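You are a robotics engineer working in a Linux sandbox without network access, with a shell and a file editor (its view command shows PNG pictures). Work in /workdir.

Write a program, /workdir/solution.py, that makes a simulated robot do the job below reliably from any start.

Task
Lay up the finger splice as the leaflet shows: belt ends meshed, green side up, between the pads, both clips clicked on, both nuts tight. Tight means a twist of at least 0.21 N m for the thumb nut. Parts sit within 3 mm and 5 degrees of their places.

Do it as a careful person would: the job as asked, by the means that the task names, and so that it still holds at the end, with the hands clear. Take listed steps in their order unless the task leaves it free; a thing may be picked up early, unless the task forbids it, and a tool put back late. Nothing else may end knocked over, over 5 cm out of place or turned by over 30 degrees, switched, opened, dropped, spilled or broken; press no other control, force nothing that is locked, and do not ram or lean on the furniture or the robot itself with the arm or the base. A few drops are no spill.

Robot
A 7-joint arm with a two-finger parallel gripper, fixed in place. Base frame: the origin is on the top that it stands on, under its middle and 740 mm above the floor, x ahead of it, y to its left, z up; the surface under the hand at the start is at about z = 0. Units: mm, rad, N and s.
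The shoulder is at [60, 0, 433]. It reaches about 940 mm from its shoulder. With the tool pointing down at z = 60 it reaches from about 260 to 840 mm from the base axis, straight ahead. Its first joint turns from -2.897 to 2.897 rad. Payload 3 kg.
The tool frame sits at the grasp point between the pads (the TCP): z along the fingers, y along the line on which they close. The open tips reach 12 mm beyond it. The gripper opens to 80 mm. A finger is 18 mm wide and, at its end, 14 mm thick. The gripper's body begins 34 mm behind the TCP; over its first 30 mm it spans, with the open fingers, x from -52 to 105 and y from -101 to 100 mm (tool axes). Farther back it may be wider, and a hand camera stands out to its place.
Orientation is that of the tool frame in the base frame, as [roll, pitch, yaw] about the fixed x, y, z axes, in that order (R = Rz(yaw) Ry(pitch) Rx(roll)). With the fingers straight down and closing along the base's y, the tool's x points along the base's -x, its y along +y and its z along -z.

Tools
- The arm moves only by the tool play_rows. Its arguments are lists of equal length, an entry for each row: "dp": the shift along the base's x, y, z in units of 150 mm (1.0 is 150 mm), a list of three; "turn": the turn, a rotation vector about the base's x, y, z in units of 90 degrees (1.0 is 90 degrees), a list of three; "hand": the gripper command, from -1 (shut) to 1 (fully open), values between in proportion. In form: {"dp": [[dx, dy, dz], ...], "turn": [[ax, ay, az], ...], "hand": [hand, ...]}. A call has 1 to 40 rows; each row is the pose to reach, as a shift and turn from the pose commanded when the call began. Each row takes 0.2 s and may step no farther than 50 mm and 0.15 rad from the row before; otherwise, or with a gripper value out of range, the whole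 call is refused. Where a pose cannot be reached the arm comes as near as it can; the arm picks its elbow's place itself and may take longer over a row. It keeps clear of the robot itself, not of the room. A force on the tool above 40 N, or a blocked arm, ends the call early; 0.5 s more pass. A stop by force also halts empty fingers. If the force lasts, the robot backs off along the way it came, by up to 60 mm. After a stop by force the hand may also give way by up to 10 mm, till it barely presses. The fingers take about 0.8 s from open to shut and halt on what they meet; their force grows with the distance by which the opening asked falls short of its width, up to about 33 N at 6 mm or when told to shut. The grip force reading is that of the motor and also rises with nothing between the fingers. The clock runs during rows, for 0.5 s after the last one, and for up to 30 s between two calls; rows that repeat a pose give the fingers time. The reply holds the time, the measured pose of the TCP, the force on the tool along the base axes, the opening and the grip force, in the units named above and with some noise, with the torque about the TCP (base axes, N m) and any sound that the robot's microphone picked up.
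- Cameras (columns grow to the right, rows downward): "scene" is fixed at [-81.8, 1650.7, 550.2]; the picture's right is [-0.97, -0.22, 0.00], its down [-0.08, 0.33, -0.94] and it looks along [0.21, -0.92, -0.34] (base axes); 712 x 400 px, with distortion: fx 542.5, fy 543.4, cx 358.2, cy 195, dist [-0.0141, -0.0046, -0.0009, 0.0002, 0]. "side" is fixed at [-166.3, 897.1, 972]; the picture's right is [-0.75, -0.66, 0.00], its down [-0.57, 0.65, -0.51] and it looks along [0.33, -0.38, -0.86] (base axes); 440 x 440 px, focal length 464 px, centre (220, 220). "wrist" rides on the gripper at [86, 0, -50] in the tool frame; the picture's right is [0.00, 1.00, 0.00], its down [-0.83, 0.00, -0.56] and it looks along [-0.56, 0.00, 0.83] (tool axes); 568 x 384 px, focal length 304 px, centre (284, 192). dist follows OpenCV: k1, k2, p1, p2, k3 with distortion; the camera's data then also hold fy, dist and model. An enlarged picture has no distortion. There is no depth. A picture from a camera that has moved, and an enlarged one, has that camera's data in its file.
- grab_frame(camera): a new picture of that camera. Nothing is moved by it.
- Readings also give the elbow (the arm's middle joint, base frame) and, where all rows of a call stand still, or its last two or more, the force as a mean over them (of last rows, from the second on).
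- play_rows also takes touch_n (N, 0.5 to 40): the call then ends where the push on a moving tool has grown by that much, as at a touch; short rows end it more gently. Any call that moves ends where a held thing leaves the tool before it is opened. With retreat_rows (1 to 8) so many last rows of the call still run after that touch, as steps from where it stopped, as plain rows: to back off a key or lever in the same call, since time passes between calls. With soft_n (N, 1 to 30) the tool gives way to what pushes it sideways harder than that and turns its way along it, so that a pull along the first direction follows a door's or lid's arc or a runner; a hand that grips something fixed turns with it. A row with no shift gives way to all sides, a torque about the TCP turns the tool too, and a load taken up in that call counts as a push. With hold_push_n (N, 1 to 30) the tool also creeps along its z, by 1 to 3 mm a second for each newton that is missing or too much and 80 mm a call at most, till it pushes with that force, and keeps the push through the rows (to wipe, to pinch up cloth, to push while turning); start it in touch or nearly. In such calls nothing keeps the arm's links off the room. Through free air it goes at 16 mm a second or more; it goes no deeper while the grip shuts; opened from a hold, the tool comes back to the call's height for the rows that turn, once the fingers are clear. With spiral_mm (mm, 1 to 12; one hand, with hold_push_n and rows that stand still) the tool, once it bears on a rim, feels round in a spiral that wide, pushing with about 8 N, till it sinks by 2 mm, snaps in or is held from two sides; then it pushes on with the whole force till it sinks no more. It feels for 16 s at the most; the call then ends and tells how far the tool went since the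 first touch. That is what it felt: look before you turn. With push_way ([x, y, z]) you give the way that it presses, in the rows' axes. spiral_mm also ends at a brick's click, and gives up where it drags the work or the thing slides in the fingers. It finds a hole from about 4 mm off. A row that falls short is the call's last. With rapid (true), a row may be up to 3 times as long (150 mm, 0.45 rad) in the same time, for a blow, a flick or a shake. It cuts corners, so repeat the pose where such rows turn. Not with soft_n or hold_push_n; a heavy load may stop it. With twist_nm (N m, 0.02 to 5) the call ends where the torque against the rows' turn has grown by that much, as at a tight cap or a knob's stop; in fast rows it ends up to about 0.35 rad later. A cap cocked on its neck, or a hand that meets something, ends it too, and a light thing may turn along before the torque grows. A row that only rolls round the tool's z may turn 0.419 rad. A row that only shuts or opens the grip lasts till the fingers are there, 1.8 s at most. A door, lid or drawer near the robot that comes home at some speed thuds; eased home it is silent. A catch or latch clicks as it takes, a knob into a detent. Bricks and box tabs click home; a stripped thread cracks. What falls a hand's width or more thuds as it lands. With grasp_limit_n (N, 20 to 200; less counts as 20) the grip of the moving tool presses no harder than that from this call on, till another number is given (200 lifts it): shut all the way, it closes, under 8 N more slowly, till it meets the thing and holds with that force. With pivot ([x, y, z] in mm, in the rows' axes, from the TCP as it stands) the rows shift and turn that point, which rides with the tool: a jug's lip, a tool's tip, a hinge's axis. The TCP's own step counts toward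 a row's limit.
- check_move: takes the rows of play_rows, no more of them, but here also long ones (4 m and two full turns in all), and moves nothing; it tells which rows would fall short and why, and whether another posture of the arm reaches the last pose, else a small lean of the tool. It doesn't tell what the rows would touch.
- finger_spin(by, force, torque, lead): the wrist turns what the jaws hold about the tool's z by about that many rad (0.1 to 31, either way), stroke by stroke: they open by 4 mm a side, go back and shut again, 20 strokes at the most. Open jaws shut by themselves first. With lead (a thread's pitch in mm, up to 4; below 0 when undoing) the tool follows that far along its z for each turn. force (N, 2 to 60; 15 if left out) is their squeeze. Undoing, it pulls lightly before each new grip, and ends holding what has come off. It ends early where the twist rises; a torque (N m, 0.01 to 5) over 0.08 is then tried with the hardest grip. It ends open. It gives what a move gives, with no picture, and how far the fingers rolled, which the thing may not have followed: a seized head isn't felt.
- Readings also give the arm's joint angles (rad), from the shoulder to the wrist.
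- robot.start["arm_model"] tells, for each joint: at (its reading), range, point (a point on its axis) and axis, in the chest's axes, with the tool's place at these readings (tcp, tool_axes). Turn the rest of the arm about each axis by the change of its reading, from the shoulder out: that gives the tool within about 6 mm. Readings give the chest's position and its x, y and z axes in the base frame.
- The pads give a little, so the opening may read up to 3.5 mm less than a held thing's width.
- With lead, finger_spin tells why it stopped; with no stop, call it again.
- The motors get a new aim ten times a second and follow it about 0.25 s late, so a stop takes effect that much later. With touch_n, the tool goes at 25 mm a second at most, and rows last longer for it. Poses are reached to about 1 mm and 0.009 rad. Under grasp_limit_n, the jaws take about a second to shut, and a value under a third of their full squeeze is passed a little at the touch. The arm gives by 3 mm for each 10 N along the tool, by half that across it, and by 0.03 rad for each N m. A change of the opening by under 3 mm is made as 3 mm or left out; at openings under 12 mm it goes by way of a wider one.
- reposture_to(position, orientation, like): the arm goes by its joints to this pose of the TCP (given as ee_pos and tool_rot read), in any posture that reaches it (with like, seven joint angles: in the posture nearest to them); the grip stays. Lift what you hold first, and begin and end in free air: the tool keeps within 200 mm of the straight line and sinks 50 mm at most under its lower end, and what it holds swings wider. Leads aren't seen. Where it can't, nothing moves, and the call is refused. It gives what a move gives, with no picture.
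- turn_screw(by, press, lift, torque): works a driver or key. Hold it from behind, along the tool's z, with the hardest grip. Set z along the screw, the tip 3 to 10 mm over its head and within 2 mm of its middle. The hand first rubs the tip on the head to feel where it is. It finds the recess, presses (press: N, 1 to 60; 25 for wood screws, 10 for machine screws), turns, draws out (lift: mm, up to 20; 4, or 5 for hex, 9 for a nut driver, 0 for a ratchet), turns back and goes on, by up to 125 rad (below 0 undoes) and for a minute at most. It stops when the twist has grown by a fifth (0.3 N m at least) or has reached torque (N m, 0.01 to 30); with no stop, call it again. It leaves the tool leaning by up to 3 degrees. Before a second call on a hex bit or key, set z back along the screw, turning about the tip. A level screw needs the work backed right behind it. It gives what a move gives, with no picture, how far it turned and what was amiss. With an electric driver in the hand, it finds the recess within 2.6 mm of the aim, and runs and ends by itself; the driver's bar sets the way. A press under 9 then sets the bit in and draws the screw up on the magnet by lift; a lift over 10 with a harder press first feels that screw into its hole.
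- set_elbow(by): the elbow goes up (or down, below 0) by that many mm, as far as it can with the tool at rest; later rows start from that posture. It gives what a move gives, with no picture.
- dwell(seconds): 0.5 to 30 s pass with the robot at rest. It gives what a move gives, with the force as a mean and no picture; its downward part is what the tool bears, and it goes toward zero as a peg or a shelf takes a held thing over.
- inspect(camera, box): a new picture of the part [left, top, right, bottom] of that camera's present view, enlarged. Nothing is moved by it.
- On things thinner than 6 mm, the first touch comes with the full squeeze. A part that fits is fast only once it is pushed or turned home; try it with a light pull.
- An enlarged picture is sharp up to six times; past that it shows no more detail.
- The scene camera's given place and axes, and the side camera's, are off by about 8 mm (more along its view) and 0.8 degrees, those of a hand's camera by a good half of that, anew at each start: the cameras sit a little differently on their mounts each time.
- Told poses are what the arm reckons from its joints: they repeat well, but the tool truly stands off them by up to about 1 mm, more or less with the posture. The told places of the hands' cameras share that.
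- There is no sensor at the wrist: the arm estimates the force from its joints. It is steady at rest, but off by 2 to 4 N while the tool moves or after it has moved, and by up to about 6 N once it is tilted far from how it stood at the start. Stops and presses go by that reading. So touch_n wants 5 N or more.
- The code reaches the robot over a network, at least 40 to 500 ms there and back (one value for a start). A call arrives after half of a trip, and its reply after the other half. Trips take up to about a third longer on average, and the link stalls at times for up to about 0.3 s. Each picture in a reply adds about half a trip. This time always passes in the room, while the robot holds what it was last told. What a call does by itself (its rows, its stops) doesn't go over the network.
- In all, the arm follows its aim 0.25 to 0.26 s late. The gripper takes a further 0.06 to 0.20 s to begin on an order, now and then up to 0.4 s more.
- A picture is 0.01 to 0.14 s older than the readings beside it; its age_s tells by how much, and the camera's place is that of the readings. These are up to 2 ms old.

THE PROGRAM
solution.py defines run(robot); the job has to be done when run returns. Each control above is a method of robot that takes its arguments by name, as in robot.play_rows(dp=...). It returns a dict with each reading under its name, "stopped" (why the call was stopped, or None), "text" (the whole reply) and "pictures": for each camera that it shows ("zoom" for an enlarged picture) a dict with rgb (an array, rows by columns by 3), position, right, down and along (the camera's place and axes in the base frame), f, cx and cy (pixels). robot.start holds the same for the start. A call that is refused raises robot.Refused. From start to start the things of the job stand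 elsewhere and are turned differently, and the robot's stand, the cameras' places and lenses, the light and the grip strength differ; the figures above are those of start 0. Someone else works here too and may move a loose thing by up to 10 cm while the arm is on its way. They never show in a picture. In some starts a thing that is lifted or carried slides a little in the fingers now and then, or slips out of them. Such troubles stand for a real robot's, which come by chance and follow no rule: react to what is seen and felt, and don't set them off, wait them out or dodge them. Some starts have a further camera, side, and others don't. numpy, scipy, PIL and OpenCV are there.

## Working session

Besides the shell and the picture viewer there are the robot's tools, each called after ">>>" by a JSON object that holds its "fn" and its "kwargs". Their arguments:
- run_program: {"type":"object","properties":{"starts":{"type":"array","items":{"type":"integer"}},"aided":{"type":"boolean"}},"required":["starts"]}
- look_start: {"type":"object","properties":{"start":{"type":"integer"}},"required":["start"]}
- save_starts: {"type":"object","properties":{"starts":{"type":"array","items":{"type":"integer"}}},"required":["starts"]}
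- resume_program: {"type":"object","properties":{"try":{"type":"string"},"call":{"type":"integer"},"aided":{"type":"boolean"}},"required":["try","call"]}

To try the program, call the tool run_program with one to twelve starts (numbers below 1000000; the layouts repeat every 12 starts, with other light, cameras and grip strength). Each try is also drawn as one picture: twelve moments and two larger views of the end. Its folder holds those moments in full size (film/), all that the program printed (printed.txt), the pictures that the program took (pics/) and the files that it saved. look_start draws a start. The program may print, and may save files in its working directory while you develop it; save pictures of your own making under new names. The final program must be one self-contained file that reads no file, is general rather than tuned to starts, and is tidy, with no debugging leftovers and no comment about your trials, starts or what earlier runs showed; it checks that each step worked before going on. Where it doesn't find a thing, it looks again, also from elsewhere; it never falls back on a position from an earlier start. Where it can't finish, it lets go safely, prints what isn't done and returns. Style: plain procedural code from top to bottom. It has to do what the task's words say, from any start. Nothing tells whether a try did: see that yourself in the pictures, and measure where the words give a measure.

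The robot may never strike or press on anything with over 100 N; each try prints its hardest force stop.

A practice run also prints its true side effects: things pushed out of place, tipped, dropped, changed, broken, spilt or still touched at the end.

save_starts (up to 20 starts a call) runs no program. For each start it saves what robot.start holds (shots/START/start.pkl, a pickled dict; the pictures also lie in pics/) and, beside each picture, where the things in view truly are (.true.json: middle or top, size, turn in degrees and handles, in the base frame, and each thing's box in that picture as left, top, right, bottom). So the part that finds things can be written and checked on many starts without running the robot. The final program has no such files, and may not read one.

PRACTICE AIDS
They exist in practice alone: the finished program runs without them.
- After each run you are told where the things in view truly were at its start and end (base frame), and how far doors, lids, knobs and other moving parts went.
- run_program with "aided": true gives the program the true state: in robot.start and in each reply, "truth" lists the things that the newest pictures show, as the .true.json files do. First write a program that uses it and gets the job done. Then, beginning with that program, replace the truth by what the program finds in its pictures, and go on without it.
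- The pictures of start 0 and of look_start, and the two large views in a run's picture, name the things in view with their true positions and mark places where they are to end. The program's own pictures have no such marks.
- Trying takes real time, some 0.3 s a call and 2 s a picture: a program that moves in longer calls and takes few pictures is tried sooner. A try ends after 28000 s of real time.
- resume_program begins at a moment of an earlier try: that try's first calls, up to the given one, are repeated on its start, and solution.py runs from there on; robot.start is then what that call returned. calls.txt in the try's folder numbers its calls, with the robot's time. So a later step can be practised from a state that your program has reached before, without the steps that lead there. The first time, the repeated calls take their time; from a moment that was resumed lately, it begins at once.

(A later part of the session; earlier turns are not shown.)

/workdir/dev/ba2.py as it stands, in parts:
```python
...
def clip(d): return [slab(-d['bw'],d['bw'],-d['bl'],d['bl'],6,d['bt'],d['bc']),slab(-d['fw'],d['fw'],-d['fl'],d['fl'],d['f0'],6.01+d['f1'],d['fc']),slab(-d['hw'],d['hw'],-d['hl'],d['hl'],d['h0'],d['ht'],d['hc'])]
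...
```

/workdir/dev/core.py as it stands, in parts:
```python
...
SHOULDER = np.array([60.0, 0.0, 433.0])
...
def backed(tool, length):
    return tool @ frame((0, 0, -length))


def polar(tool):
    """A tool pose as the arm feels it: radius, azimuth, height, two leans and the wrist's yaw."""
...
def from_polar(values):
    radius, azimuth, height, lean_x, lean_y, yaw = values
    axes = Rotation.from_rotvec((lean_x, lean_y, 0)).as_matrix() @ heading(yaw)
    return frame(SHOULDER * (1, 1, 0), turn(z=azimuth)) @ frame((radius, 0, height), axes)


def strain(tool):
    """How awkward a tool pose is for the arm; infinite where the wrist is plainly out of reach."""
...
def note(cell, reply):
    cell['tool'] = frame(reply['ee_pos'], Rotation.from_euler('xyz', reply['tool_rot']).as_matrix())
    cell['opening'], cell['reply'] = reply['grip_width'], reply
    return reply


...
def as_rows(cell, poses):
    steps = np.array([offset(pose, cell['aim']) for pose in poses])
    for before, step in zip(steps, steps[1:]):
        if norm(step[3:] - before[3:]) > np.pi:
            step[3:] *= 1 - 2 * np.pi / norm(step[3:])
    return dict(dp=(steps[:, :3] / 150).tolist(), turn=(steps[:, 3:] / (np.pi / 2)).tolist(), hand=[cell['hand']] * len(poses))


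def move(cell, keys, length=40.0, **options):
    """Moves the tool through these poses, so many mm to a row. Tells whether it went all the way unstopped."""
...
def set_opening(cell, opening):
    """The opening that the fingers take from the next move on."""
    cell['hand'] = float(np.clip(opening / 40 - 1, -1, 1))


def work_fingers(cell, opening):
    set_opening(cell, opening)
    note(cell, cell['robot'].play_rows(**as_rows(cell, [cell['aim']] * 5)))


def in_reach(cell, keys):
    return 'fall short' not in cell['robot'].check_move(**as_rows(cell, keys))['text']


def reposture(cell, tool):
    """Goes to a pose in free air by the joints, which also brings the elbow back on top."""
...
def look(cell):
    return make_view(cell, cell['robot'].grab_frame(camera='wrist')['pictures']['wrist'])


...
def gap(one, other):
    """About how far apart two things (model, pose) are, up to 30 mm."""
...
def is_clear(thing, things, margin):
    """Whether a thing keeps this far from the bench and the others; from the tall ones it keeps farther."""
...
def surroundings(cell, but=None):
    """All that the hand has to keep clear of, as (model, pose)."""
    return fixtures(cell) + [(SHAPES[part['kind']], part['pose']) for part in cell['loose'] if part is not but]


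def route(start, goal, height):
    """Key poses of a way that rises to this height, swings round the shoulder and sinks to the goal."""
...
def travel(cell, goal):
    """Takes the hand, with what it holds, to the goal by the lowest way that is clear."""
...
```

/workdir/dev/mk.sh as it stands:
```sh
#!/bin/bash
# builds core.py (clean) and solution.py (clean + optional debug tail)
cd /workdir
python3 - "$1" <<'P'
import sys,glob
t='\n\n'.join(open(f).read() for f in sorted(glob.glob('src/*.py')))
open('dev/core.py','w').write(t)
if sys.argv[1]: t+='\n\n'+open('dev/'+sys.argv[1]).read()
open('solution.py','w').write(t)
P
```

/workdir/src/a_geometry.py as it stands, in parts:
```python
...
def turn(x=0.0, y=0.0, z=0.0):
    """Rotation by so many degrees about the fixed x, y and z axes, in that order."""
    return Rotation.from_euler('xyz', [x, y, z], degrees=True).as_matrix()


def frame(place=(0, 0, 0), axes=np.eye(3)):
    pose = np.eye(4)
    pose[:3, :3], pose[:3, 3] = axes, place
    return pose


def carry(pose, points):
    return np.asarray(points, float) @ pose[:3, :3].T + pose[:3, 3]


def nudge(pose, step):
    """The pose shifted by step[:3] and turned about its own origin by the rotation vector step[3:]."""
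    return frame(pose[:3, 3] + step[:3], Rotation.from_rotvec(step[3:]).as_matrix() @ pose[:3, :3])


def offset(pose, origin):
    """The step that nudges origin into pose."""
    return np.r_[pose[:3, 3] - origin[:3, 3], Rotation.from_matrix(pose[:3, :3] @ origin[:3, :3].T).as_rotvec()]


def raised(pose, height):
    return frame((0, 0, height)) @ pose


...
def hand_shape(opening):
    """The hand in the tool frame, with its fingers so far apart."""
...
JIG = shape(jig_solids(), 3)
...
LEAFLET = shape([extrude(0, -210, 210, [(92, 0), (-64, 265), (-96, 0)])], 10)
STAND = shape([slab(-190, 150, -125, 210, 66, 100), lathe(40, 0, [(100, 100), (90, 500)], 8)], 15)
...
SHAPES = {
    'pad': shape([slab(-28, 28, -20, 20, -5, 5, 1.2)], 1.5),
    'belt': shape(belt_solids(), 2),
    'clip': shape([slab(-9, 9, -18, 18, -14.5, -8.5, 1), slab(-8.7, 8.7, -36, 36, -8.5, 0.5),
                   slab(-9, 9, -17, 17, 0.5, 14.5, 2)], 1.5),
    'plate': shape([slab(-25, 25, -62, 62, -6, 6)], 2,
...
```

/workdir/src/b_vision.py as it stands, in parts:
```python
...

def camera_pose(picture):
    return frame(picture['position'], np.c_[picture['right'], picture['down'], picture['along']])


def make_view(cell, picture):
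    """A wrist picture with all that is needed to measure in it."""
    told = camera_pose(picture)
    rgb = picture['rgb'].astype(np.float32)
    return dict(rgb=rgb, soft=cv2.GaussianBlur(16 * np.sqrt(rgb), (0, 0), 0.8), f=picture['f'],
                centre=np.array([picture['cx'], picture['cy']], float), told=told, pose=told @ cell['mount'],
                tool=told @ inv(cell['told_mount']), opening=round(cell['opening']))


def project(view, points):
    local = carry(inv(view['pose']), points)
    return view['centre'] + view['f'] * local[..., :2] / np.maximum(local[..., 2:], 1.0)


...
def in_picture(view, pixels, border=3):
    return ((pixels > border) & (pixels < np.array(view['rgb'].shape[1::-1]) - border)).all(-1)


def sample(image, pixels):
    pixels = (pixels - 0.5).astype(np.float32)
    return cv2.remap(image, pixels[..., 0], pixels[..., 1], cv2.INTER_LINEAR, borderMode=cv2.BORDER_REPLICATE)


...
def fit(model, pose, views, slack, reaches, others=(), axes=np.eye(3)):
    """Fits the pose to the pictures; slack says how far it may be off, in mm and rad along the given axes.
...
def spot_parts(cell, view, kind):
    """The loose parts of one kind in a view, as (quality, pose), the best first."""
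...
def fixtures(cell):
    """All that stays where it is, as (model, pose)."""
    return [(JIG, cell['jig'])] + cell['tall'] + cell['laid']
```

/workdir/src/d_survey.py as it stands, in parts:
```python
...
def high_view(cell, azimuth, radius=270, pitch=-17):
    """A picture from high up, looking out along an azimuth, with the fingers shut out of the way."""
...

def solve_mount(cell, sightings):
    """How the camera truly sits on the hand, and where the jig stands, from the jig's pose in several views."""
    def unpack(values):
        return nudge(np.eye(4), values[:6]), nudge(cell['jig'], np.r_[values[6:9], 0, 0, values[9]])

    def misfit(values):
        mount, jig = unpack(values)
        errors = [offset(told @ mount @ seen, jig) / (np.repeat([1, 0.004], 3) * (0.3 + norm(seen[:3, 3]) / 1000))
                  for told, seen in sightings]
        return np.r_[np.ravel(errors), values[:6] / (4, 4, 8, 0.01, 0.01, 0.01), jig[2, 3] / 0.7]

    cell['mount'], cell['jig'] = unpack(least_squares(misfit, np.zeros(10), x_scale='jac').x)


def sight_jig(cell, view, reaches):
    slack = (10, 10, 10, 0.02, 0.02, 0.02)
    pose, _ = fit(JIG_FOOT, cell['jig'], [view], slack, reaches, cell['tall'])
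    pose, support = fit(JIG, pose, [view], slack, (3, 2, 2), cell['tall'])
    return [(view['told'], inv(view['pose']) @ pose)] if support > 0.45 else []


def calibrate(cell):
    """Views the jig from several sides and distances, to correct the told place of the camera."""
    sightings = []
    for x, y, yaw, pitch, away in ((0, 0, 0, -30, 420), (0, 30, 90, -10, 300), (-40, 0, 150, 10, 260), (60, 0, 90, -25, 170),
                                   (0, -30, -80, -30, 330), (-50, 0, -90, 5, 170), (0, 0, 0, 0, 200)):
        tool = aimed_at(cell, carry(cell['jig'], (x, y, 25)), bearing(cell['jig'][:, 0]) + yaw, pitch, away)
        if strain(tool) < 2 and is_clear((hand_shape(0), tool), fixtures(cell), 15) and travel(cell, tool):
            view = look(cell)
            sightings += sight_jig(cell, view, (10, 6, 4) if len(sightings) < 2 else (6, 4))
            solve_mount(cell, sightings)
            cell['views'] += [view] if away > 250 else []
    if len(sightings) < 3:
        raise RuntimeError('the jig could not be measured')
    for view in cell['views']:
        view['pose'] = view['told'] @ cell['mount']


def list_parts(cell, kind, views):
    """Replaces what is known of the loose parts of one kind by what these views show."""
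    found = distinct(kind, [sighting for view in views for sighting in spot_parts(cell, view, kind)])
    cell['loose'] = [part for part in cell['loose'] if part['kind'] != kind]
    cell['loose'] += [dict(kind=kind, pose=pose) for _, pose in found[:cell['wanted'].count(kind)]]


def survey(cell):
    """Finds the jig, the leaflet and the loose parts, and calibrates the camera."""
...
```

```bash
cd /workdir; python3 - <<'E'
p='src/b_vision.py';t=open(p).read()
a=t.index('def camera_pose');b=t.index('def project')
t=t[:a]+'''def make_view(cell, picture):
    """A wrist picture with all that is needed to measure in it."""
    rgb = picture['rgb'].astype(np.float32)
    return dict(rgb=rgb, soft=cv2.GaussianBlur(16 * np.sqrt(rgb), (0, 0), 0.8), f=picture['f'],
                centre=np.array([picture['cx'], picture['cy']], float), tool=cell['tool'],
                pose=cell['tool'] @ cell['mount'], opening=round(cell['opening']))


'''+t[b:]
open(p,'w').write(t)
p='src/d_survey.py';t=open(p).read()
t=t.replace("cell['told_mount']","cell['mount']")
a=t.index('def solve_mount');b=t.index('def sight_jig')
t=t[:a]+'''def solve_mount(cell, told_mount, sightings):
    """How the camera truly sits on the hand, and where the jig stands, from the jig's pose in several views."""
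    def misfit(values):
        mount, jig = nudge(told_mount, values[:6]), nudge(cell['jig'], values[6:])
        errors = [offset(tool @ mount @ seen, jig) / ((1, 1, 1, 0.012, 0.012, 0.003) * np.array(norm(seen[:3, 3]) / 700))
                  for tool, seen in sightings]
        return np.r_[np.ravel(errors), values[:6] / (6, 6, 6, 0.01, 0.01, 0.01), jig[2] / (0.003, 0.003, np.inf, 0.6)]

    values = least_squares(misfit, np.zeros(12), x_scale='jac').x
    cell['mount'], cell['jig'] = nudge(told_mount, values[:6]), nudge(cell['jig'], values[6:])


'''+t[b:]
t=t.replace("(view['told'], inv(view['pose']) @ pose)","(view['tool'], inv(view['pose']) @ pose)").replace("    sightings = []\n","    told_mount, sightings = cell['mount'], []\n").replace("solve_mount(cell, sightings)","solve_mount(cell, told_mount, sightings)").replace("view['told'] @ cell['mount']","view['tool'] @ cell['mount']")
open(p,'w').write(t)
E
cat > src/e_plan.py <<'E'
# ---------------------------------------------------------------- choosing a grasp

# Where the fingers may take a part: the point between the pads, the part's axis along which they close,
# the width there, and a cost. Grips that cost 10 or more only serve to move a part, not to lay it in.
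GRIPS = {
    'pad': [((0, y, 0), 0, 56, abs(y) / 5) for y in (0, -9, 9)] + [((x, 0, 0), 1, 40, 10 + abs(x) / 10) for x in (0, -16, 16)],
    'belt': [((x, 0, 0), 1, 40, abs(x + 6) / 20) for x in (-6, 9, 23, -25)] + [((x, 0, 0), 1, 40, 12) for x in (38, -62)],
    'clip': [((0, 0, 7.5), 1, 34, 0), ((0, 0, -4), 1, 72, 10), ((0, 0, 13.5), 1, 34, 12), ((0, 0, 7.5), 0, 18, 10)]
            + [((0, y, 0), 2, 29, 10 + abs(y) / 10) for y in (0, -9, 9)] + [((0, y, -4), 2, 9, 13) for y in (-29, 29)]
            + [((0, y, -4), 0, 17.4, 13) for y in (-29, 29)],
    'plate': [((0, y, 0), 0, 50, abs(y) / 8) for y in (0, -18, 18)] + [((0, y, 0), 0, 50, 12) for y in (-40, 40)],
    'nut': [((0, 0, 3), 1, 30, 0)],
}
# The turns that leave a part looking the same.
SYMMETRIES = {
    'pad': [turn(x=x, z=z) for x in (0, 180) for z in (0, 180)],
    'belt': [turn()],
    'clip': [turn(z=z) for z in (0, 180)],
    'plate': [turn(x=x, z=z) for x in (0, 180) for z in (0, 180)],
    'nut': [turn(z=z) for z in range(0, 360, 30)],
}
# How far the finger tips stay above a part's underside, and the most the hand may lean when it lays the part in.
TIP_HEIGHT = {'pad': 4.5, 'belt': -3.5, 'clip': 2.0, 'plate': 2.5, 'nut': 3.5}
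LEAN = {'pad': 12, 'belt': 22, 'clip': 12, 'plate': 12, 'nut': 3}
STAND_OFF = 95.0


def lean(pose):
    return np.degrees(np.arccos(min(1.0, abs(pose[2, 2]))))


def underside(kind, pose):
    return carry(pose, SHAPES[kind]['corners'])[:, 2].min()


def grasps(kind, pose):
    """All ways to take a part as it lies, as dicts of the tool pose, the width, the opening and a cost."""
    upright = np.abs(pose[2, :3]).argmax()
    down = -pose[:3, upright] * np.sign(pose[2, upright])
    bottom = (carry(pose, SHAPES[kind]['corners']) @ down).max()
    tip_height = max(TIP_HEIGHT[kind], (1.2 if kind == 'belt' else 2.0) - underside(kind, pose))
    result = []
    for (point, axis, width, cost), spin in itertools.product(GRIPS[kind], SYMMETRIES[kind] if kind == 'nut' else (turn(), -turn())):
        closing = pose[:3, :3] @ spin[:, axis]
        if abs(closing @ down) > 0.1:
            continue
        for pitch in (0, 5, 10, 15, 20, 25, 30, 35, -5, -10, -20, -30, -38, -45, -52):
            axes = np.c_[np.cross(closing, down), closing, down] @ turn(y=-pitch)
            place = carry(pose, point) - 4.5 * axes[:, 2]
            tips = carry(frame(place, axes), [(-9, 0, 12), (9, 0, 12)])
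            place -= down * max(0, (tips @ down).max() - bottom + tip_height)
            result.append(dict(tool=frame(place, axes), width=width, cost=cost + abs(pitch) / 12, final=cost < 10))
    return result


def roomy_opening(cell, part, grasp):
    """The widest of a few openings with which the hand can come down on this grasp, or None."""
    things, own = surroundings(cell, part), (SHAPES[part['kind']], part['pose'])
    if gap((hand_shape(round(grasp['width']) + 3), grasp['tool']), own) < 0.3:
        return None
    for spare in (22, 14, 8):
        hand = hand_shape(min(80, round(grasp['width']) + spare))
        if all(is_clear((hand, backed(grasp['tool'], back)), things, 1.5) for back in (0, 15, 40, STAND_OFF)):
            return min(80, grasp['width'] + spare)
    return None


def seated_tools(cell, kind, seat, held, width):
    """The tool poses that put a part, held so, in its seat without the hand meeting anything; easiest first."""
    tools = [cell['jig'] @ seat @ frame(axes=symmetry) @ inv(held) for symmetry in SYMMETRIES[kind]]
    tools = sorted((tool for tool in tools if tool[2, 2] < 0 and lean(tool) < LEAN[kind] and strain(tool) < np.inf),
                   key=lambda tool: strain(tool) + abs(polar(tool)[5] - 45) / 200)
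    hand = hand_shape(round(width) + 2)
    return (tool for tool in tools if is_clear((hand, tool), fixtures(cell), 0.3))


def is_bare(cell, place):
    """Whether the pictures show bare bench around this place."""
    ring = place + np.array([(r * np.cos(a), r * np.sin(a), 0) for r in (20, 45, 70) for a in np.arange(12) * np.pi / 6])
    for view in cell['views']:
        pixels = project(view, ring)
        if in_picture(view, pixels).all():
            colours = sample(view['rgb'], pixels[None])[0] / cell['white']
            if np.mean((colours.min(1) > 0.55) & (np.ptp(colours, axis=1) < 0.12)) > 0.95:
                return True
    return False


def spare_places(cell):
    """Places on the bench beside the jig where a part can be set down and taken anew."""
    places = [carry(cell['jig'], (x, y, 0)) * (1, 1, 0) for y in (185, 145, -150) for x in (20, 90, -50, 160, -120)]
    return [place for place in places if 370 < norm(place[:2] - SHOULDER[:2]) < 700 and is_bare(cell, place)]


def resting_tools(cell, part, held, width, axes):
    """Tool poses that set a held part down on a spare place, turned so but for its yaw; easiest first."""
    kind = part['kind']
    things = surroundings(cell, part)
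    resting = [frame((0, 0, -underside(kind, frame(axes=axes))), turn(z=yaw) @ axes) for yaw in range(0, 360, 30)]
    hand = hand_shape(min(80, round(width) + 14))
    if carry(resting[0] @ inv(held), hand['corners'])[:, 2].min() < 1.0:
        return
    for place in cell['spare']:
        poses = sorted((frame(place) @ pose for pose in resting), key=lambda pose: abs(polar(pose @ inv(held))[5] - 45))
        for pose in poses[:8]:
            tool = pose @ inv(held)
            if strain(tool) < 1 and is_clear((SHAPES[kind], raised(pose, 2)), things, 28) and is_clear((hand, tool), things, 8):
                yield tool


def ways_to_rest(kind, pose, tool):
    """How a part taken with this tool pose may be turned to rest on the bench, as (axes, whether it is then right side up).

    Turning about the closing axis, it may also be left a few degrees short, from where it settles by itself.
    """
    level = np.abs(pose[2, :3]).argmax()
    up = pose[:3, level] * np.sign(pose[2, level])
    flat = Rotation.align_vectors([(0, 0, 1)], [up])[0].as_matrix()
    either_side = kind in ('pad', 'plate')
    ways = []
    for angle in (0, 90, -90, 82, -82):
        axes = Rotation.from_rotvec(flat @ tool[:3, 1] * np.radians(angle)).as_matrix() @ flat @ pose[:3, :3]
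        now, then = (abs(z) if either_side else z for z in (pose[2, 2], axes[2, 2]))
        if angle == 0 or (then > now + 0.4 and kind != 'belt'):
            ways.append((axes, angle != 0))
    return ways[1:] + ways[:1]


def choose_grasp(cell, part, seat, tried):
    """The best grasp: one that lays the part in at once, else one that rights it, else one that brings it within easy reach."""
    kind, pose = part['kind'], part['pose']
    options = [dict(grasp, cost=grasp['cost'] + strain(grasp['tool'])) for grasp in grasps(kind, pose)]
    options = sorted((grasp for grasp in options if grasp['cost'] < np.inf), key=lambda grasp: grasp['cost'])
    options = [grasp for grasp in options if all(norm(offset(grasp['tool'], tool) * (1, 1, 1, 60, 60, 60)) > 4 for tool in tried)]
    for aim in ('seat', 'right', 'move'):
        checks = 0
        for grasp in options if aim == 'seat' else sorted(options, key=lambda grasp: grasp['cost'] - 10 * (not grasp['final'])):
            held = inv(grasp['tool']) @ pose
            if aim == 'seat':
                goals = seated_tools(cell, kind, seat, held, grasp['width']) if grasp['final'] else ()
            else:
                ways = [axes for axes, righted in ways_to_rest(kind, pose, grasp['tool']) if righted == (aim == 'right')]
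                goals = (tool for axes in ways for tool in resting_tools(cell, part, held, grasp['width'], axes))
            if next(iter(goals), None) is None:
                continue
            if 'opening' not in grasp:
                opening, above = roomy_opening(cell, part, grasp), backed(grasp['tool'], STAND_OFF)
                checks += opening is not None
                grasp['opening'] = opening and in_reach(cell, route(cell['aim'], above, 200) + [grasp['tool']]) and opening
            if grasp['opening']:
                return dict(grasp, held=held)
            if checks >= 14:
                break
    return None
E
cat > src/f_job.py <<'E'
# ---------------------------------------------------------------- taking a part

def search(cell, kind):
    """Looks for a loose part of this kind from high up, from one place after another."""
    middle = polar(cell['jig'])[1]
    for azimuth, radius, pitch in ((0, 270, -17), (-45, 270, -17), (22, 400, -12), (-22, 400, -12), (45, 270, -17),
                                   (-90, 270, -22), (90, 270, -22), (0, 330, -35), (-55, 330, -35)):
        list_parts(cell, kind, [high_view(cell, np.clip(middle + azimuth, -130, 130), radius, pitch)])
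        if any(part['kind'] == kind for part in cell['loose']):
            return
    raise RuntimeError(f'no {kind} was found')


def look_again(cell, part):
    """Finds the part anew from close by. Tells whether it is in sight; if so, its pose is brought up to date."""
    kind, view = part['kind'], look(cell)
    found = [pose for _, pose in spot_parts(cell, view, kind)]
    others = [other for other in cell['loose'] if other['kind'] == kind and other is not part]
    if not found:
        return False
    found.sort(key=lambda pose: norm(pose[:2, 3] - part['pose'][:2, 3]))
    for other, pose in zip(others, found[1:]):
        other['pose'] = pose
    if len(found) == 1 and others and norm(found[0][:2, 3] - others[0]['pose'][:2, 3]) < 20:
        forget(cell, others[0])
    part['pose'] = same_way(kind, found[0], part['pose'])
    return True


def same_way(kind, pose, like):
    """Of the poses that look the same, the one that is turned most like this other one."""
    return min((pose @ frame(axes=symmetry) for symmetry in SYMMETRIES[kind]), key=lambda same: norm(offset(same, like)[3:]))


def forget(cell, part):
    cell['loose'] = [other for other in cell['loose'] if other is not part]


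def tidy_elbow(cell, goal):
    """Where the elbow has swung out to the side, brings it back up on the way to the goal."""
    elbow = np.array(cell['reply']['elbow']) - SHOULDER
    if abs((turn(z=-polar(cell['tool'])[1]) @ elbow)[1]) > 90:
        here, there = polar(cell['aim']), polar(goal)
        high = [from_polar((np.clip(end[0], 380, 600), end[1], 360, 0, 0, np.clip(end[5], -100, 190))) for end in (here, there)]
        if travel(cell, high[0]):
            reposture(cell, high[1])


def approach(cell, part, seat, tried):
    """Brings the open hand in front of the part, and follows it if it lies otherwise than thought. Gives the grasp."""
    for _ in range(5):
        grasp, planned = choose_grasp(cell, part, seat, tried), part['pose']
        if grasp is None:
            return None
        above = backed(grasp['tool'], STAND_OFF)
        tidy_elbow(cell, above)
        set_opening(cell, 80)
        if not travel(cell, above):
            tried.append(grasp['tool'])
            continue
        if not look_again(cell, part):
            return None
        moved = offset(part['pose'], planned)
        if norm(moved[:3]) < 15 and norm(moved[3:]) < 0.3:
            grasp = choose_grasp(cell, part, seat, tried)
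            if grasp is not None and norm(offset(backed(grasp['tool'], STAND_OFF), above) * (1, 1, 1, 60, 60, 60)) < 35:
                return grasp
    return None


def is_holding(cell):
    return -5 < cell['opening'] - cell['held']['width'] < 3


def pick_up(cell, part, grasp):
    """Closes in on the part, grips and lifts it. Tells whether it is in the hand."""
    tool = grasp['tool']
    set_opening(cell, grasp['opening'])
    if move(cell, [backed(tool, 60), backed(tool, 24)], 20) and move(cell, [tool], 4, touch_n=10):
        work_fingers(cell, 0)
        cell['held'] = dict(kind=part['kind'], pose=grasp['held'], width=grasp['width'])
        if is_holding(cell) and move(cell, [raised(tool, 15), raised(backed(tool, 45), 15)], 12) and is_holding(cell):
            forget(cell, part)
            return True
    cell['held'] = None
    work_fingers(cell, grasp['opening'])
    move(cell, [backed(cell['aim'], 60)], 15)
    return False


def check_hold(cell, view):
    """Measures how the part sits between the fingers. Tells whether it was seen there."""
    held, tool = cell['held'], view['tool']
    best = 0.0, None
    for sink, swing in ((0, 0), (4, 0), (-3, 0), (8, 0), (0, 15), (0, -15), (4, 15), (4, -15), (3, 35), (3, -35)):
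        guess = raised(tool @ frame(axes=turn(y=swing)) @ held['pose'], -sink)
        pose, support = fit(SHAPES[held['kind']], guess, [view], (4, 1, 4, 0.02, 0.15, 0.02), (9, 6, 4, 2, 2), axes=tool[:3, :3])
        best = max(best, (support, pose), key=lambda result: result[0])
        if best[0] > 0.75:
            break
    if best[0] > 0.45:
        held['pose'] = inv(tool) @ best[1]
    return best[0] > 0.45


def let_go(cell, spare):
    """Opens the fingers a little and backs away from the part. Gives the pose in which it was left."""
    held, cell['held'] = cell['held'], None
    pose = cell['tool'] @ held['pose']
    work_fingers(cell, held['width'] + spare)
    move(cell, [backed(cell['aim'], 25), backed(cell['aim'], 70)], 12)
    return pose


def set_down(cell):
    """Sets the held part down on a spare place, right side up if the grasp allows, so that it can be taken anew."""
    held = cell['held']
    part = dict(kind=held['kind'], pose=cell['tool'] @ held['pose'])
    for axes, _ in ways_to_rest(held['kind'], part['pose'], cell['tool']):
        for tool in itertools.islice(resting_tools(cell, part, held['pose'], held['width'], axes), 4):
            above = raised(tool, 45)
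            if in_reach(cell, route(cell['aim'], above, 120) + [tool]) and travel(cell, above) and is_holding(cell):
                check_hold(cell, look(cell))
                move(cell, [raised(tool, 12)], 15)
                drop = underside(held['kind'], cell['aim'] @ held['pose'])
                floor = carry(cell['aim'], hand_shape(round(held['width']))['corners'])[:, 2].min()
                move(cell, [raised(cell['aim'], -min(drop, floor - 0.5))], 2.5, touch_n=7)
                cell['loose'].insert(0, dict(part, pose=let_go(cell, 14)))
                return
            if not is_holding(cell):
                return
    raise RuntimeError(f"there is no place to set the {held['kind']} down")


# ---------------------------------------------------------------- laying a part in

# How high above its seat a part hovers, clear of the guides and pins that it has to pass.
HOVER = {'pad': 25.0, 'belt': 22.0, 'clip': 13.0, 'plate': 30.0, 'nut': 18.0}


def local_jig(cell, view, others):
    """The jig's pose as this view shows it, which takes up the arm's own small errors here."""
    pose, support = fit(JIG, cell['jig'], [view], (1, 1, 1, 0.002, 0.002, 0.002), (4, 3, 2, 2), cell['laid'] + others)
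    return pose if support > 0.4 else cell['jig']


def line_up(cell, seat, tool):
    """Brings the held part over its seat, by its pose and the jig's in one picture. Gives the tool pose that seats it."""
    held = cell['held']
    kind = held['kind']
    goal = same_way(kind, cell['jig'] @ seat, tool @ held['pose'])
    seat = inv(cell['jig']) @ goal
    if not travel(cell, raised(tool, max(HOVER[kind], 80 - underside(kind, goal)))):
        return None
    for _ in range(4):
        if not (move(cell, [raised(tool, HOVER[kind])], 12) and is_holding(cell)):
            return None
        view = look(cell)
        if not check_hold(cell, view):
            return None
        before, tool = tool, local_jig(cell, view, [(SHAPES[kind], view['tool'] @ held['pose'])]) @ seat @ inv(held['pose'])
        if norm(offset(tool, before) * (1, 1, 1, 80, 80, 80)) < 2.5:
            return tool
        if next(seated_tools(cell, kind, seat, held['pose'], held['width']), None) is None:
            return None
    return None


def lower(cell, tool, hover):
    """Lowers the held part gently till it touches. Gives how high above its seat it stopped."""
    move(cell, [raised(tool, hover), raised(tool, -1.0)], 2.0, touch_n=10)
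    return cell['tool'][2, 3] - tool[2, 3]


def is_seated(cell, kind, seat):
    """Looks whether the part lies in its seat. If it doesn't, it counts as loose again."""
    view = look(cell)
    goal = local_jig(cell, view, [(SHAPES[kind], cell['jig'] @ seat)]) @ seat
    pose, support = fit(SHAPES[kind], goal, [view], (3, 3, 3, 0.05, 0.05, 0.05), (6, 4, 3, 2), fixtures(cell))
    error = offset(pose, goal)
    log('seated?', kind, error * U, support)
    if support > 0.45 and norm(error[:3]) < 2 and norm(error[3:5]) < 0.05 and (kind == 'nut' or abs(error[5]) < 0.05):
        return True
    cell['loose'].insert(0, dict(kind=kind, pose=pose))
    return False


def press_clip(cell):
    """Pushes the clip down onto its pins. Tells whether it clicked."""
    heard = cell['reply']['text']
    for push in (15, 29):
        if 'click' not in heard:
            heard += note(cell, cell['robot'].play_rows(**as_rows(cell, [cell['aim']] * 10), hold_push_n=push))['text']
            cell['aim'] = cell['tool']
            log(cell['reply']['text'])
    return 'click' in heard


def run_nut_down(cell):
    """Spins the nut down its stud and tightens it. Tells whether it came tight."""
    for _ in range(6):
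        reply = note(cell, cell['robot'].finger_spin(by=25, force=20, torque=0.3, lead=1.25))
        cell['aim'] = cell['tool']
        log(reply['text'])
        if reply['stopped']:
            return True
    return False


def lay_in(cell, seat):
    """Lays the held part in its seat and lets go. Where it won't go in, the part stays in the hand."""
    held = cell['held']
    kind = held['kind']
    for _ in range(3):
        tools = itertools.islice(seated_tools(cell, kind, seat, held['pose'], held['width']), 3)
        tool = next((tool for tool in tools if in_reach(cell, route(cell['aim'], raised(tool, 40), 120) + [tool])), None)
        tool = None if tool is None else line_up(cell, seat, tool)
        if tool is None:
            break
        height = lower(cell, tool, HOVER[kind])
        log('lowered', kind, height, offset(cell['tool'], tool) * U, cell['reply']['text'])
        if kind == 'clip':
            done = height < 6 and press_clip(cell)
        elif kind == 'nut':
            done = height < 15 and run_nut_down(cell)
        else:
            done = height < 1.2
        if done:
            let_go(cell, 6 if kind == 'pad' else 12)
            return is_seated(cell, kind, seat)
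        move(cell, [raised(tool, HOVER[kind])], 6)
        if not is_holding(cell):
            break
    if is_holding(cell):
        move(cell, [raised(cell['aim'], max(0, 80 - underside(kind, cell['aim'] @ held['pose'])))], 15)
    return False


def fit_part(cell, kind, seat):
    """Fetches a part of this kind and lays it in, with as many grasps as that takes."""
    tried = []
    for _ in range(12):
        if not any(part['kind'] == kind for part in cell['loose']):
            search(cell, kind)
        part = next(part for part in cell['loose'] if part['kind'] == kind)
        grasp = approach(cell, part, seat, tried)
        if grasp is None:
            forget(cell, part)
            continue
        if not pick_up(cell, part, grasp):
            continue
        check_hold(cell, look(cell))
        if grasp['final'] and lay_in(cell, seat):
            cell['laid'].append((SHAPES[kind], cell['jig'] @ seat))
            cell['wanted'].remove(kind)
            return
        if cell['held'] and is_holding(cell):
            set_down(cell)
        cell['held'] = None
    raise RuntimeError(f'the {kind} would not go in')


# ---------------------------------------------------------------- the job

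# The leaflet's steps: a name, the kind of part, and its seat in the jig's frame.
STEPS = [
    ('lower pad', 'pad', frame((0, 0, 21))),
    ('left belt end', 'belt', frame((66, 0, 28.5), turn(z=180))),
    ('right belt end', 'belt', frame((-66, 0, 28.5))),
    ('left clip', 'clip', frame((122, 0, 45.5))),
    ('right clip', 'clip', frame((-122, 0, 45.5))),
    ('upper pad', 'pad', frame((0, 0, 36))),
    ('pressure plate', 'plate', frame((0, 0, 47))),
    ('back nut', 'nut', frame((0, -48, 62))),
    ('front nut', 'nut', frame((0, 48, 62))),
]


def run(robot):
    cell = dict(robot=robot, hand=1.0, held=None, loose=[], laid=[], tall=[(STAND, np.eye(4))],
                wanted=[kind for _, kind, _ in STEPS])
    note(cell, robot.start)
    picture = robot.start['pictures']['wrist']
    cell['aim'] = cell['tool']
    cell['mount'] = inv(cell['tool']) @ frame(picture['position'], np.c_[picture['right'], picture['down'], picture['along']])
    try:
        survey(cell)
        cell['spare'] = spare_places(cell)
        for _, kind, seat in STEPS:
            fit_part(cell, kind, seat)
    except (RuntimeError, robot.Refused) as trouble:
        print(f'Stopped: {trouble}. Not done:', ', '.join(name for name, _, _ in STEPS[len(cell['laid']):]))
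    move(cell, [raised(cell['aim'], 80)])
E
cat > dev/tail.py <<'E'
import pickle, time, sys, traceback
np.set_printoptions(precision=2, suppress=True, linewidth=220)
U = np.r_[1, 1, 1, 57.3, 57.3, 57.3]
DBG = dict(lines=[], log=[], t=0, cell=None, snaps=[])
def log(*a):
    s = ' '.join(f'{x:.2f}' if isinstance(x, float) else str(x) for x in a)
    s = ' | '.join(l for l in s.split('\n') if not l.startswith(('chest', 'elbow', 'joint', 'tool_rot', 'time')))
    DBG['lines'].append(f"[{len(DBG['log'])} {DBG['t']:.0f}s] " + s)
def pp(p):
    return None if p is None else f"{np.round(p[:3,3],1)}{np.round(Rotation.from_matrix(p[:3,:3]).as_euler('xyz',degrees=True),1)}"
class Rec:
    def __init__(self, robot):
        self.robot, self.start, self.Refused = robot, robot.start, robot.Refused
    def __getattr__(self, name):
        def call(**kw):
            try: r = getattr(self.robot, name)(**kw)
            except self.Refused as e:
                log('REFUSED', name, e); DBG['log'].append((name, kw, str(e))); raise
            DBG['log'].append((name, kw, r)); DBG['t'] = r.get('time', DBG['t'])
            if name == 'grab_frame' and DBG['cell']:
                c = DBG['cell']; DBG['snaps'].append((len(DBG['log']), pickle.dumps(light(c))))
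            extra = [l for l in r['text'].split('\n') if not l.startswith(('time', 'ee_pos', 'tool_rot', 'ft_', 'grip_', 'grasp_', 'joint', 'elbow', 'chest', 'taken', 'every row'))]
            if r['stopped'] or extra: log('  !', name, r['stopped'], ' / '.join(extra)[:260], r.get('ft_force', ''))
            return r
        return call
def light(c):
    names = {id(m): k for k, m in dict(SHAPES, STAND=STAND, LEAFLET=LEAFLET).items()}
    d = {k: v for k, v in c.items() if k not in ('robot', 'views', 'reply')}
    for k in ('tall', 'laid'): d[k] = [(names[id(m)], p) for m, p in d[k]]
    return d
def trace(name, show):
    f = globals()[name]
    def g(cell, *a, **k):
        DBG['cell'] = cell; t = time.process_time()
        r = f(cell, *a, **k)
        s = show(cell, r, *a)
        if s is not None: log(name, s, f'({time.process_time()-t:.1f}s)' if time.process_time() - t > 3 else '')
        return r
    globals()[name] = g
trace('note', lambda c, r, *a: None)
trace('survey', lambda c, r: f"jig {pp(c['jig'])} mount {pp(c['mount'])} " + ' '.join(f"{p['kind']}{pp(p['pose'])}" for p in c['loose']))
trace('choose_grasp', lambda c, r, part, *a: f"{part['kind']} " + (f"polar {polar(r['tool'])*[1,1,1,57.3,57.3,1]} w {r['width']} open {r['opening']} cost {r['cost']:.1f} final {r['final']}" if r else 'None'))
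trace('look_again', lambda c, r, part: f"{r} {pp(part['pose'])}")
trace('travel', lambda c, r, g: None if r else f"FAILED to {pp(g)} at {pp(c['tool'])}")
trace('pick_up', lambda c, r, *a: f"{r} opening {c['opening']} held {pp(c['held']['pose']) if c['held'] else ''}")
trace('check_hold', lambda c, r, v: f"{r} {pp(c['held']['pose'])} sup {fit(SHAPES[c['held']['kind']], v['tool'] @ c['held']['pose'], [v], (.01,)*3+(1e-4,)*3, (2,))[1]:.2f}")
trace('local_jig', lambda c, r, *a: f"{offset(r, c['jig']) * U}")
trace('set_down', lambda c, r: pp(c['loose'][0]['pose']) if c['loose'] else '')
trace('search', lambda c, r, k: k)
trace('reposture', lambda c, r, t: None if t[2,3] > 450 else pp(t))
trace('fit_part', lambda c, r, k, s: f'=========== {k} done')
real_run = run
def run(robot):
    try:
        real_run(Rec(robot))
    except Exception:
        log(traceback.format_exc()); print(traceback.format_exc()[-600:])
    finally:
        open('trace.txt', 'w').write('\n'.join(DBG['lines']) + '\n')
        pickle.dump((robot.start, DBG['log'], DBG['snaps']), open('log.pkl', 'wb'))
E
dev/mk.sh tail.py; python3 -c "import solution"
```

```text
(no output)
```

>>> {"fn": "run_program", "kwargs": {"starts": [0]}}

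```text
start 0: the program ran to its end; ended at 326 s after 225 calls; force stops 0; side effects: layup end is still touched; picture: runs/011_start0/film.png
truly, at the start (base frame, mm): fingered belt end middle [119.0, 717.0, 17.0], turned -51.0 degrees; silicone pad middle [131.0, 269.0, 5.0], turned -39.0 degrees; fingered belt end middle [176.0, 763.0, 17.0], turned -51.0 degrees; silicone pad middle [242.0, 49.0, 5.0], turned 158.0 degrees; pressure plate middle [376.0, -34.0, 6.0], turned 65.0 degrees; hold-down clip middle [363.0, 694.0, 14.0], turned -77.0 degrees; thumb nut middle [379.0, 233.0, 9.0], turned -58.0 degrees; hold-down clip middle [348.0, 619.0, 14.0], turned -118.0 degrees; thumb nut middle [274.0, 154.0, 9.0], turned -57.0 degrees; leaflet middle [567.0, 428.0, 133.0], turned -101.0 degrees
truly, at the end (base frame, mm): fingered belt end middle [223.0, 514.0, 162.0], turned -90.0 degrees; silicone pad middle [230.0, 447.0, 33.0], turned -90.0 degrees; fingered belt end middle [174.0, 762.0, 17.0], turned -51.0 degrees; silicone pad middle [242.0, 49.0, 5.0], turned 158.0 degrees; pressure plate middle [376.0, -34.0, 6.0], turned 65.0 degrees; hold-down clip middle [363.0, 694.0, 14.0], turned -77.0 degrees; thumb nut middle [379.0, 233.0, 9.0], turned -58.0 degrees; hold-down clip middle [348.0, 619.0, 14.0], turned -118.0 degrees; thumb nut middle [274.0, 154.0, 9.0], turned -57.0 degrees; belt rest middle [140.0, 745.0, 7.0], turned -51.0 degrees; leaflet middle [567.0, 428.0, 133.0], turned -101.0 degrees
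Stopped: there is no place to set the belt down. Not done: left belt end, right belt end, left clip, right clip, upper pad, pressure plate, back nut, front nut
```

```bash
cd /workdir; cut -c1-330 runs/011_start0/trace.txt | head -70
```

```text
[11 20s]   ! play_rows None mean force: [-0.98, 0.09, -1.52] [-1.0, -0.3, -1.2]
[13 25s]   ! play_rows None mean force: [-0.69, -0.41, 0.48] [-0.8, -0.4, 0.2]
[15 29s]   ! play_rows None mean force: [-1.18, 0.35, -0.01] [-1.7, 0.6, 0.0]
[17 33s]   ! play_rows None mean force: [0.71, 1.23, -0.5] [1.1, 1.3, -0.3]
[20 40s]   ! play_rows None mean force: [0.91, -0.12, -1.8] [1.2, -0.1, -2.1]
[22 43s]   ! play_rows None mean force: [0.52, 0.9, -1.24] [0.1, 2.0, -1.5]
[24 48s]   ! play_rows None mean force: [0.34, 0.48, 0.1] [0.9, 0.5, -0.1]
[25 48s] survey jig [223.3 444.1  -0.2][-0.3  0.  90.4] mount [ 92.1   5.5 -62.3][-33.8   0.2  90. ] pad[124.1 272.    4.7][ -0.   -0.  141.3] pad[232.9  43.2   4.9][ -0.   -0.  158.8] belt[122.1 710.7  16.2][  0.   -0.1 -51.1] clip[341.8 625.7  13.7][-0.  -0.  61.7] clip[356.  702.   13.6][  0.1  -0.  102.9] plate[365.7 -32.6  
[26 48s] choose_grasp pad polar [288.    75.94  16.93   2.08   4.52 155.41] w 56 open 78 cost 2.2 final True 
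[27 61s]   ! play_rows None mean force: [-0.37, -1.38, 0.41] [-0.5, -1.6, -0.6]
[28 66s] reposture [156.6 367.5 360. ][180.    0.   51.3] 
[29 70s]   ! play_rows None mean force: [0.09, 0.3, -0.09] [0.2, 0.2, 0.3]
[30 70s] look_again True [136.9 267.1   3.2][ -0.   -0.  141.3] 
[31 70s] choose_grasp pad polar [286.66  73.21  15.49   1.86   4.6  158.12] w 56 open 78 cost 2.2 final True 
[34 77s]   ! play_rows None mean force: [0.32, 2.43, 1.28] [0.3, 2.6, 1.3]
[35 79s] pick_up True opening 52.8 held [-8.3  0.  13. ][175.   0. -90.] 
[36 79s] check_hold True [-9.9  0.2 11.9][174.5  -0.4 -89.8] sup 0.86 
[39 86s]   ! play_rows None mean force: [-0.66, 0.42, -1.84] [-0.7, 0.0, -1.8]
[40 86s] check_hold True [-10.8   0.5  12.7][174.9  -0.3 -89.8] sup 0.90 
[43 91s]   ! play_rows None mean force: [1.04, 0.48, 0.1] [1.0, 0.4, 0.1]
[44 93s] set_down [ 37.  462.9   4.9][ 0.4 -0.2 51.5] 
[45 93s] choose_grasp pad polar [463.43  92.84  16.37   0.19  -0.44  48.65] w 56 open 78 cost 0.0 final True 
[46 95s]   ! play_rows None mean force: [0.22, 0.48, 0.78] [0.0, 1.0, 0.6]
[47 95s] look_again True [ 35.4 457.5   3.9][-0.   0.  50.9] 
[48 95s] choose_grasp pad polar [458.15  93.08  15.44  -0.03   0.04  47.84] w 56 open 78 cost 0.0 final True 
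[51 102s]   ! play_rows None mean force: [1.39, -0.94, 2.95] [1.5, -0.8, 4.0]
[52 104s] pick_up True opening 52.8 held [ 0.   0.  11.5][-180.    0.  -90.] 
[53 104s] check_hold True [-4.7  0.2 14.5][-177.7   -0.4  -89.9] sup 0.72 
[57 109s] check_hold True [-5.9 -0.  15.7][-175.9   -0.4  -89.9] sup 0.78 
[57 109s] local_jig [0. 0. 0. 0. 0. 0.] 
[59 110s] check_hold True [-5.7 -0.3 15.5][-176.1   -0.5  -90. ] sup 0.77 
[59 110s] local_jig [0. 0. 0. 0. 0. 0.] 
[60 112s]   ! play_rows stopped in row 6: the force on the tool changed by as much as was asked; the commanded pose now lies on the row's line, as far along as the tool got stopped in row 6: the force on the tool changed by as much as was asked; the commanded pose now lies on the row's line, as far along as the tool got [-1.1, -
[60 112s] lowered pad 18.02 [ 0.31 -0.16 18.02 -0.13 -0.3  -0.02] time: 112.4 | ee_pos: [228.1, 443.6, 54.7] | ft_force: [-1.1, -1.3, 0.7] | ft_torque: [0.23, 0.0, 0.08] | grip_width: 52.8 | grasp_force: 32.3 | stopped in row 6: the force on the tool changed by as much as was asked; the commanded pose now lies on the row's line,
[63 115s]   ! play_rows None mean force: [-1.3, -0.13, -1.04] [-2.0, -0.6, -1.6]
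[65 117s] check_hold True [-5.3 -0.2 15.2][-176.4   -0.5  -90.1] sup 0.76 
[65 117s] local_jig [0. 0. 0. 0. 0. 0.] 
[66 120s]   ! play_rows stopped in row 8: the force on the tool changed by as much as was asked; the commanded pose now lies on the row's line, as far along as the tool got stopped in row 8: the force on the tool changed by as much as was asked; the commanded pose now lies on the row's line, as far along as the tool got [-0.5, -
[66 120s] lowered pad 17.69 [-0.63  0.72 17.69  0.01  0.48  0.08] time: 119.6 | ee_pos: [226.9, 444.6, 54.0] | ft_force: [-0.5, -0.2, 0.1] | ft_torque: [-0.09, 0.16, 0.03] | grip_width: 52.8 | grasp_force: 32.0 | stopped in row 8: the force on the tool changed by as much as was asked; the commanded pose now lies on the row's lin
[69 122s]   ! play_rows None mean force: [1.12, 0.36, 1.27] [1.3, 0.8, 1.4]
[71 124s] check_hold True [-8.4  0.5 17.8][-173.6   -0.7  -90.4] sup 0.81 
[71 124s] local_jig [0. 0. 0. 0. 0. 0.] 
[73 126s] check_hold True [-13.8   1.5  22.4][-167.8   -0.5  -90.2] sup 0.82 
[73 126s] local_jig [0. 0. 0. 0. 0. 0.] 
[75 127s] check_hold True [-13.9   1.8  22. ][-165.1   -0.7  -90.3] sup 0.79 
[75 127s] local_jig [0. 0. 0. 0. 0. 0.] 
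[79 132s] check_hold True [-15.    1.6  23.3][-167.4   -0.3  -90. ] sup 0.79 
[82 137s]   ! play_rows None mean force: [1.22, 0.84, -0.13] [1.3, 0.8, 0.0]
[83 139s] set_down [ 38.  463.    5.8][-2.4 -0.5 60. ] 
[84 139s] choose_grasp pad polar [463.67  92.78  17.31  -2.3    0.91  57.22] w 56 open 78 cost 0.0 final True 
[85 142s]   ! play_rows None mean force: [1.13, 0.24, 0.19] [1.5, 0.4, 0.1]
[86 145s] reposture [ 33.6 464.5 360. ][180.   0. -30.] 
[87 148s]   ! play_rows None mean force: [0.59, 0.56, 0.57] [1.1, 0.7, 1.1]
[88 148s] look_again True [ 47.4 452.    4.1][-0.  -0.  60.4] 
[89 148s] choose_grasp pad polar [452.16  91.6   15.62  -0.04   0.02  58.83] w 56 open 78 cost 0.0 final True 
[92 155s]   ! play_rows None mean force: [-1.72, 0.13, 0.88] [-1.9, 0.1, 0.9]
[93 157s] pick_up True opening 52.8 held [ 0.   0.  11.5][-180.    0.  -90.] 
[94 157s] check_hold True [ 0.7 -0.   9.3][177.9  -0.1 -90.2] sup 0.68 
[97 160s]   ! play_rows None mean force: [0.87, 0.86, -0.6] [1.3, -0.2, -0.1]
[98 160s] check_hold True [6.4 1.6 4.5][173.5  -0.2 -90.3] sup 0.72 
[100 164s]   ! play_rows stopped in row 7: the force on the tool changed by as much as was asked; the commanded pose now lies on the row's line, as far along as the tool got stopped in row 7: the force on the tool changed by as much as was asked; the commanded pose now lies on the row's line, as far along as the tool got [-1.4, 
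[101 166s]   ! play_rows None mean force: [-1.37, 2.09, -0.89] [-1.3, 2.1, -1.0]
[102 168s] set_down [ 42.6 458.1  11.4][-4.5 -0.  60.7] 
[103 168s] choose_grasp pad polar [458.91  92.27  22.85  -3.84   2.34  58.41] w 56 open 78 cost 0.0 final True 
[104 170s]   ! play_rows None mean force: [-0.21, -0.05, 0.02] [0.0, 0.2, -0.3]
[105 170s] look_again True [ 34.6 457.3   4.1][-0.1 -0.  60.5] 
[106 170s] choose_grasp pad polar [458.05  93.18  15.56  -0.05   0.02  57.3 ] w 56 open 78 cost 0.0 final True 
[109 177s]   ! play_rows None mean force: [-0.03, -0.07, -0.14] [0.1, 0.1, -0.2]
[110 179s] pick_up True opening 52.8 held [ 0.   0.  11.5][-180.    0.  -90.] 
[111 179s] check_hold True [ 0.8 -0.   9.3][178.1  -0.2 -90.2] sup 0.68 
```

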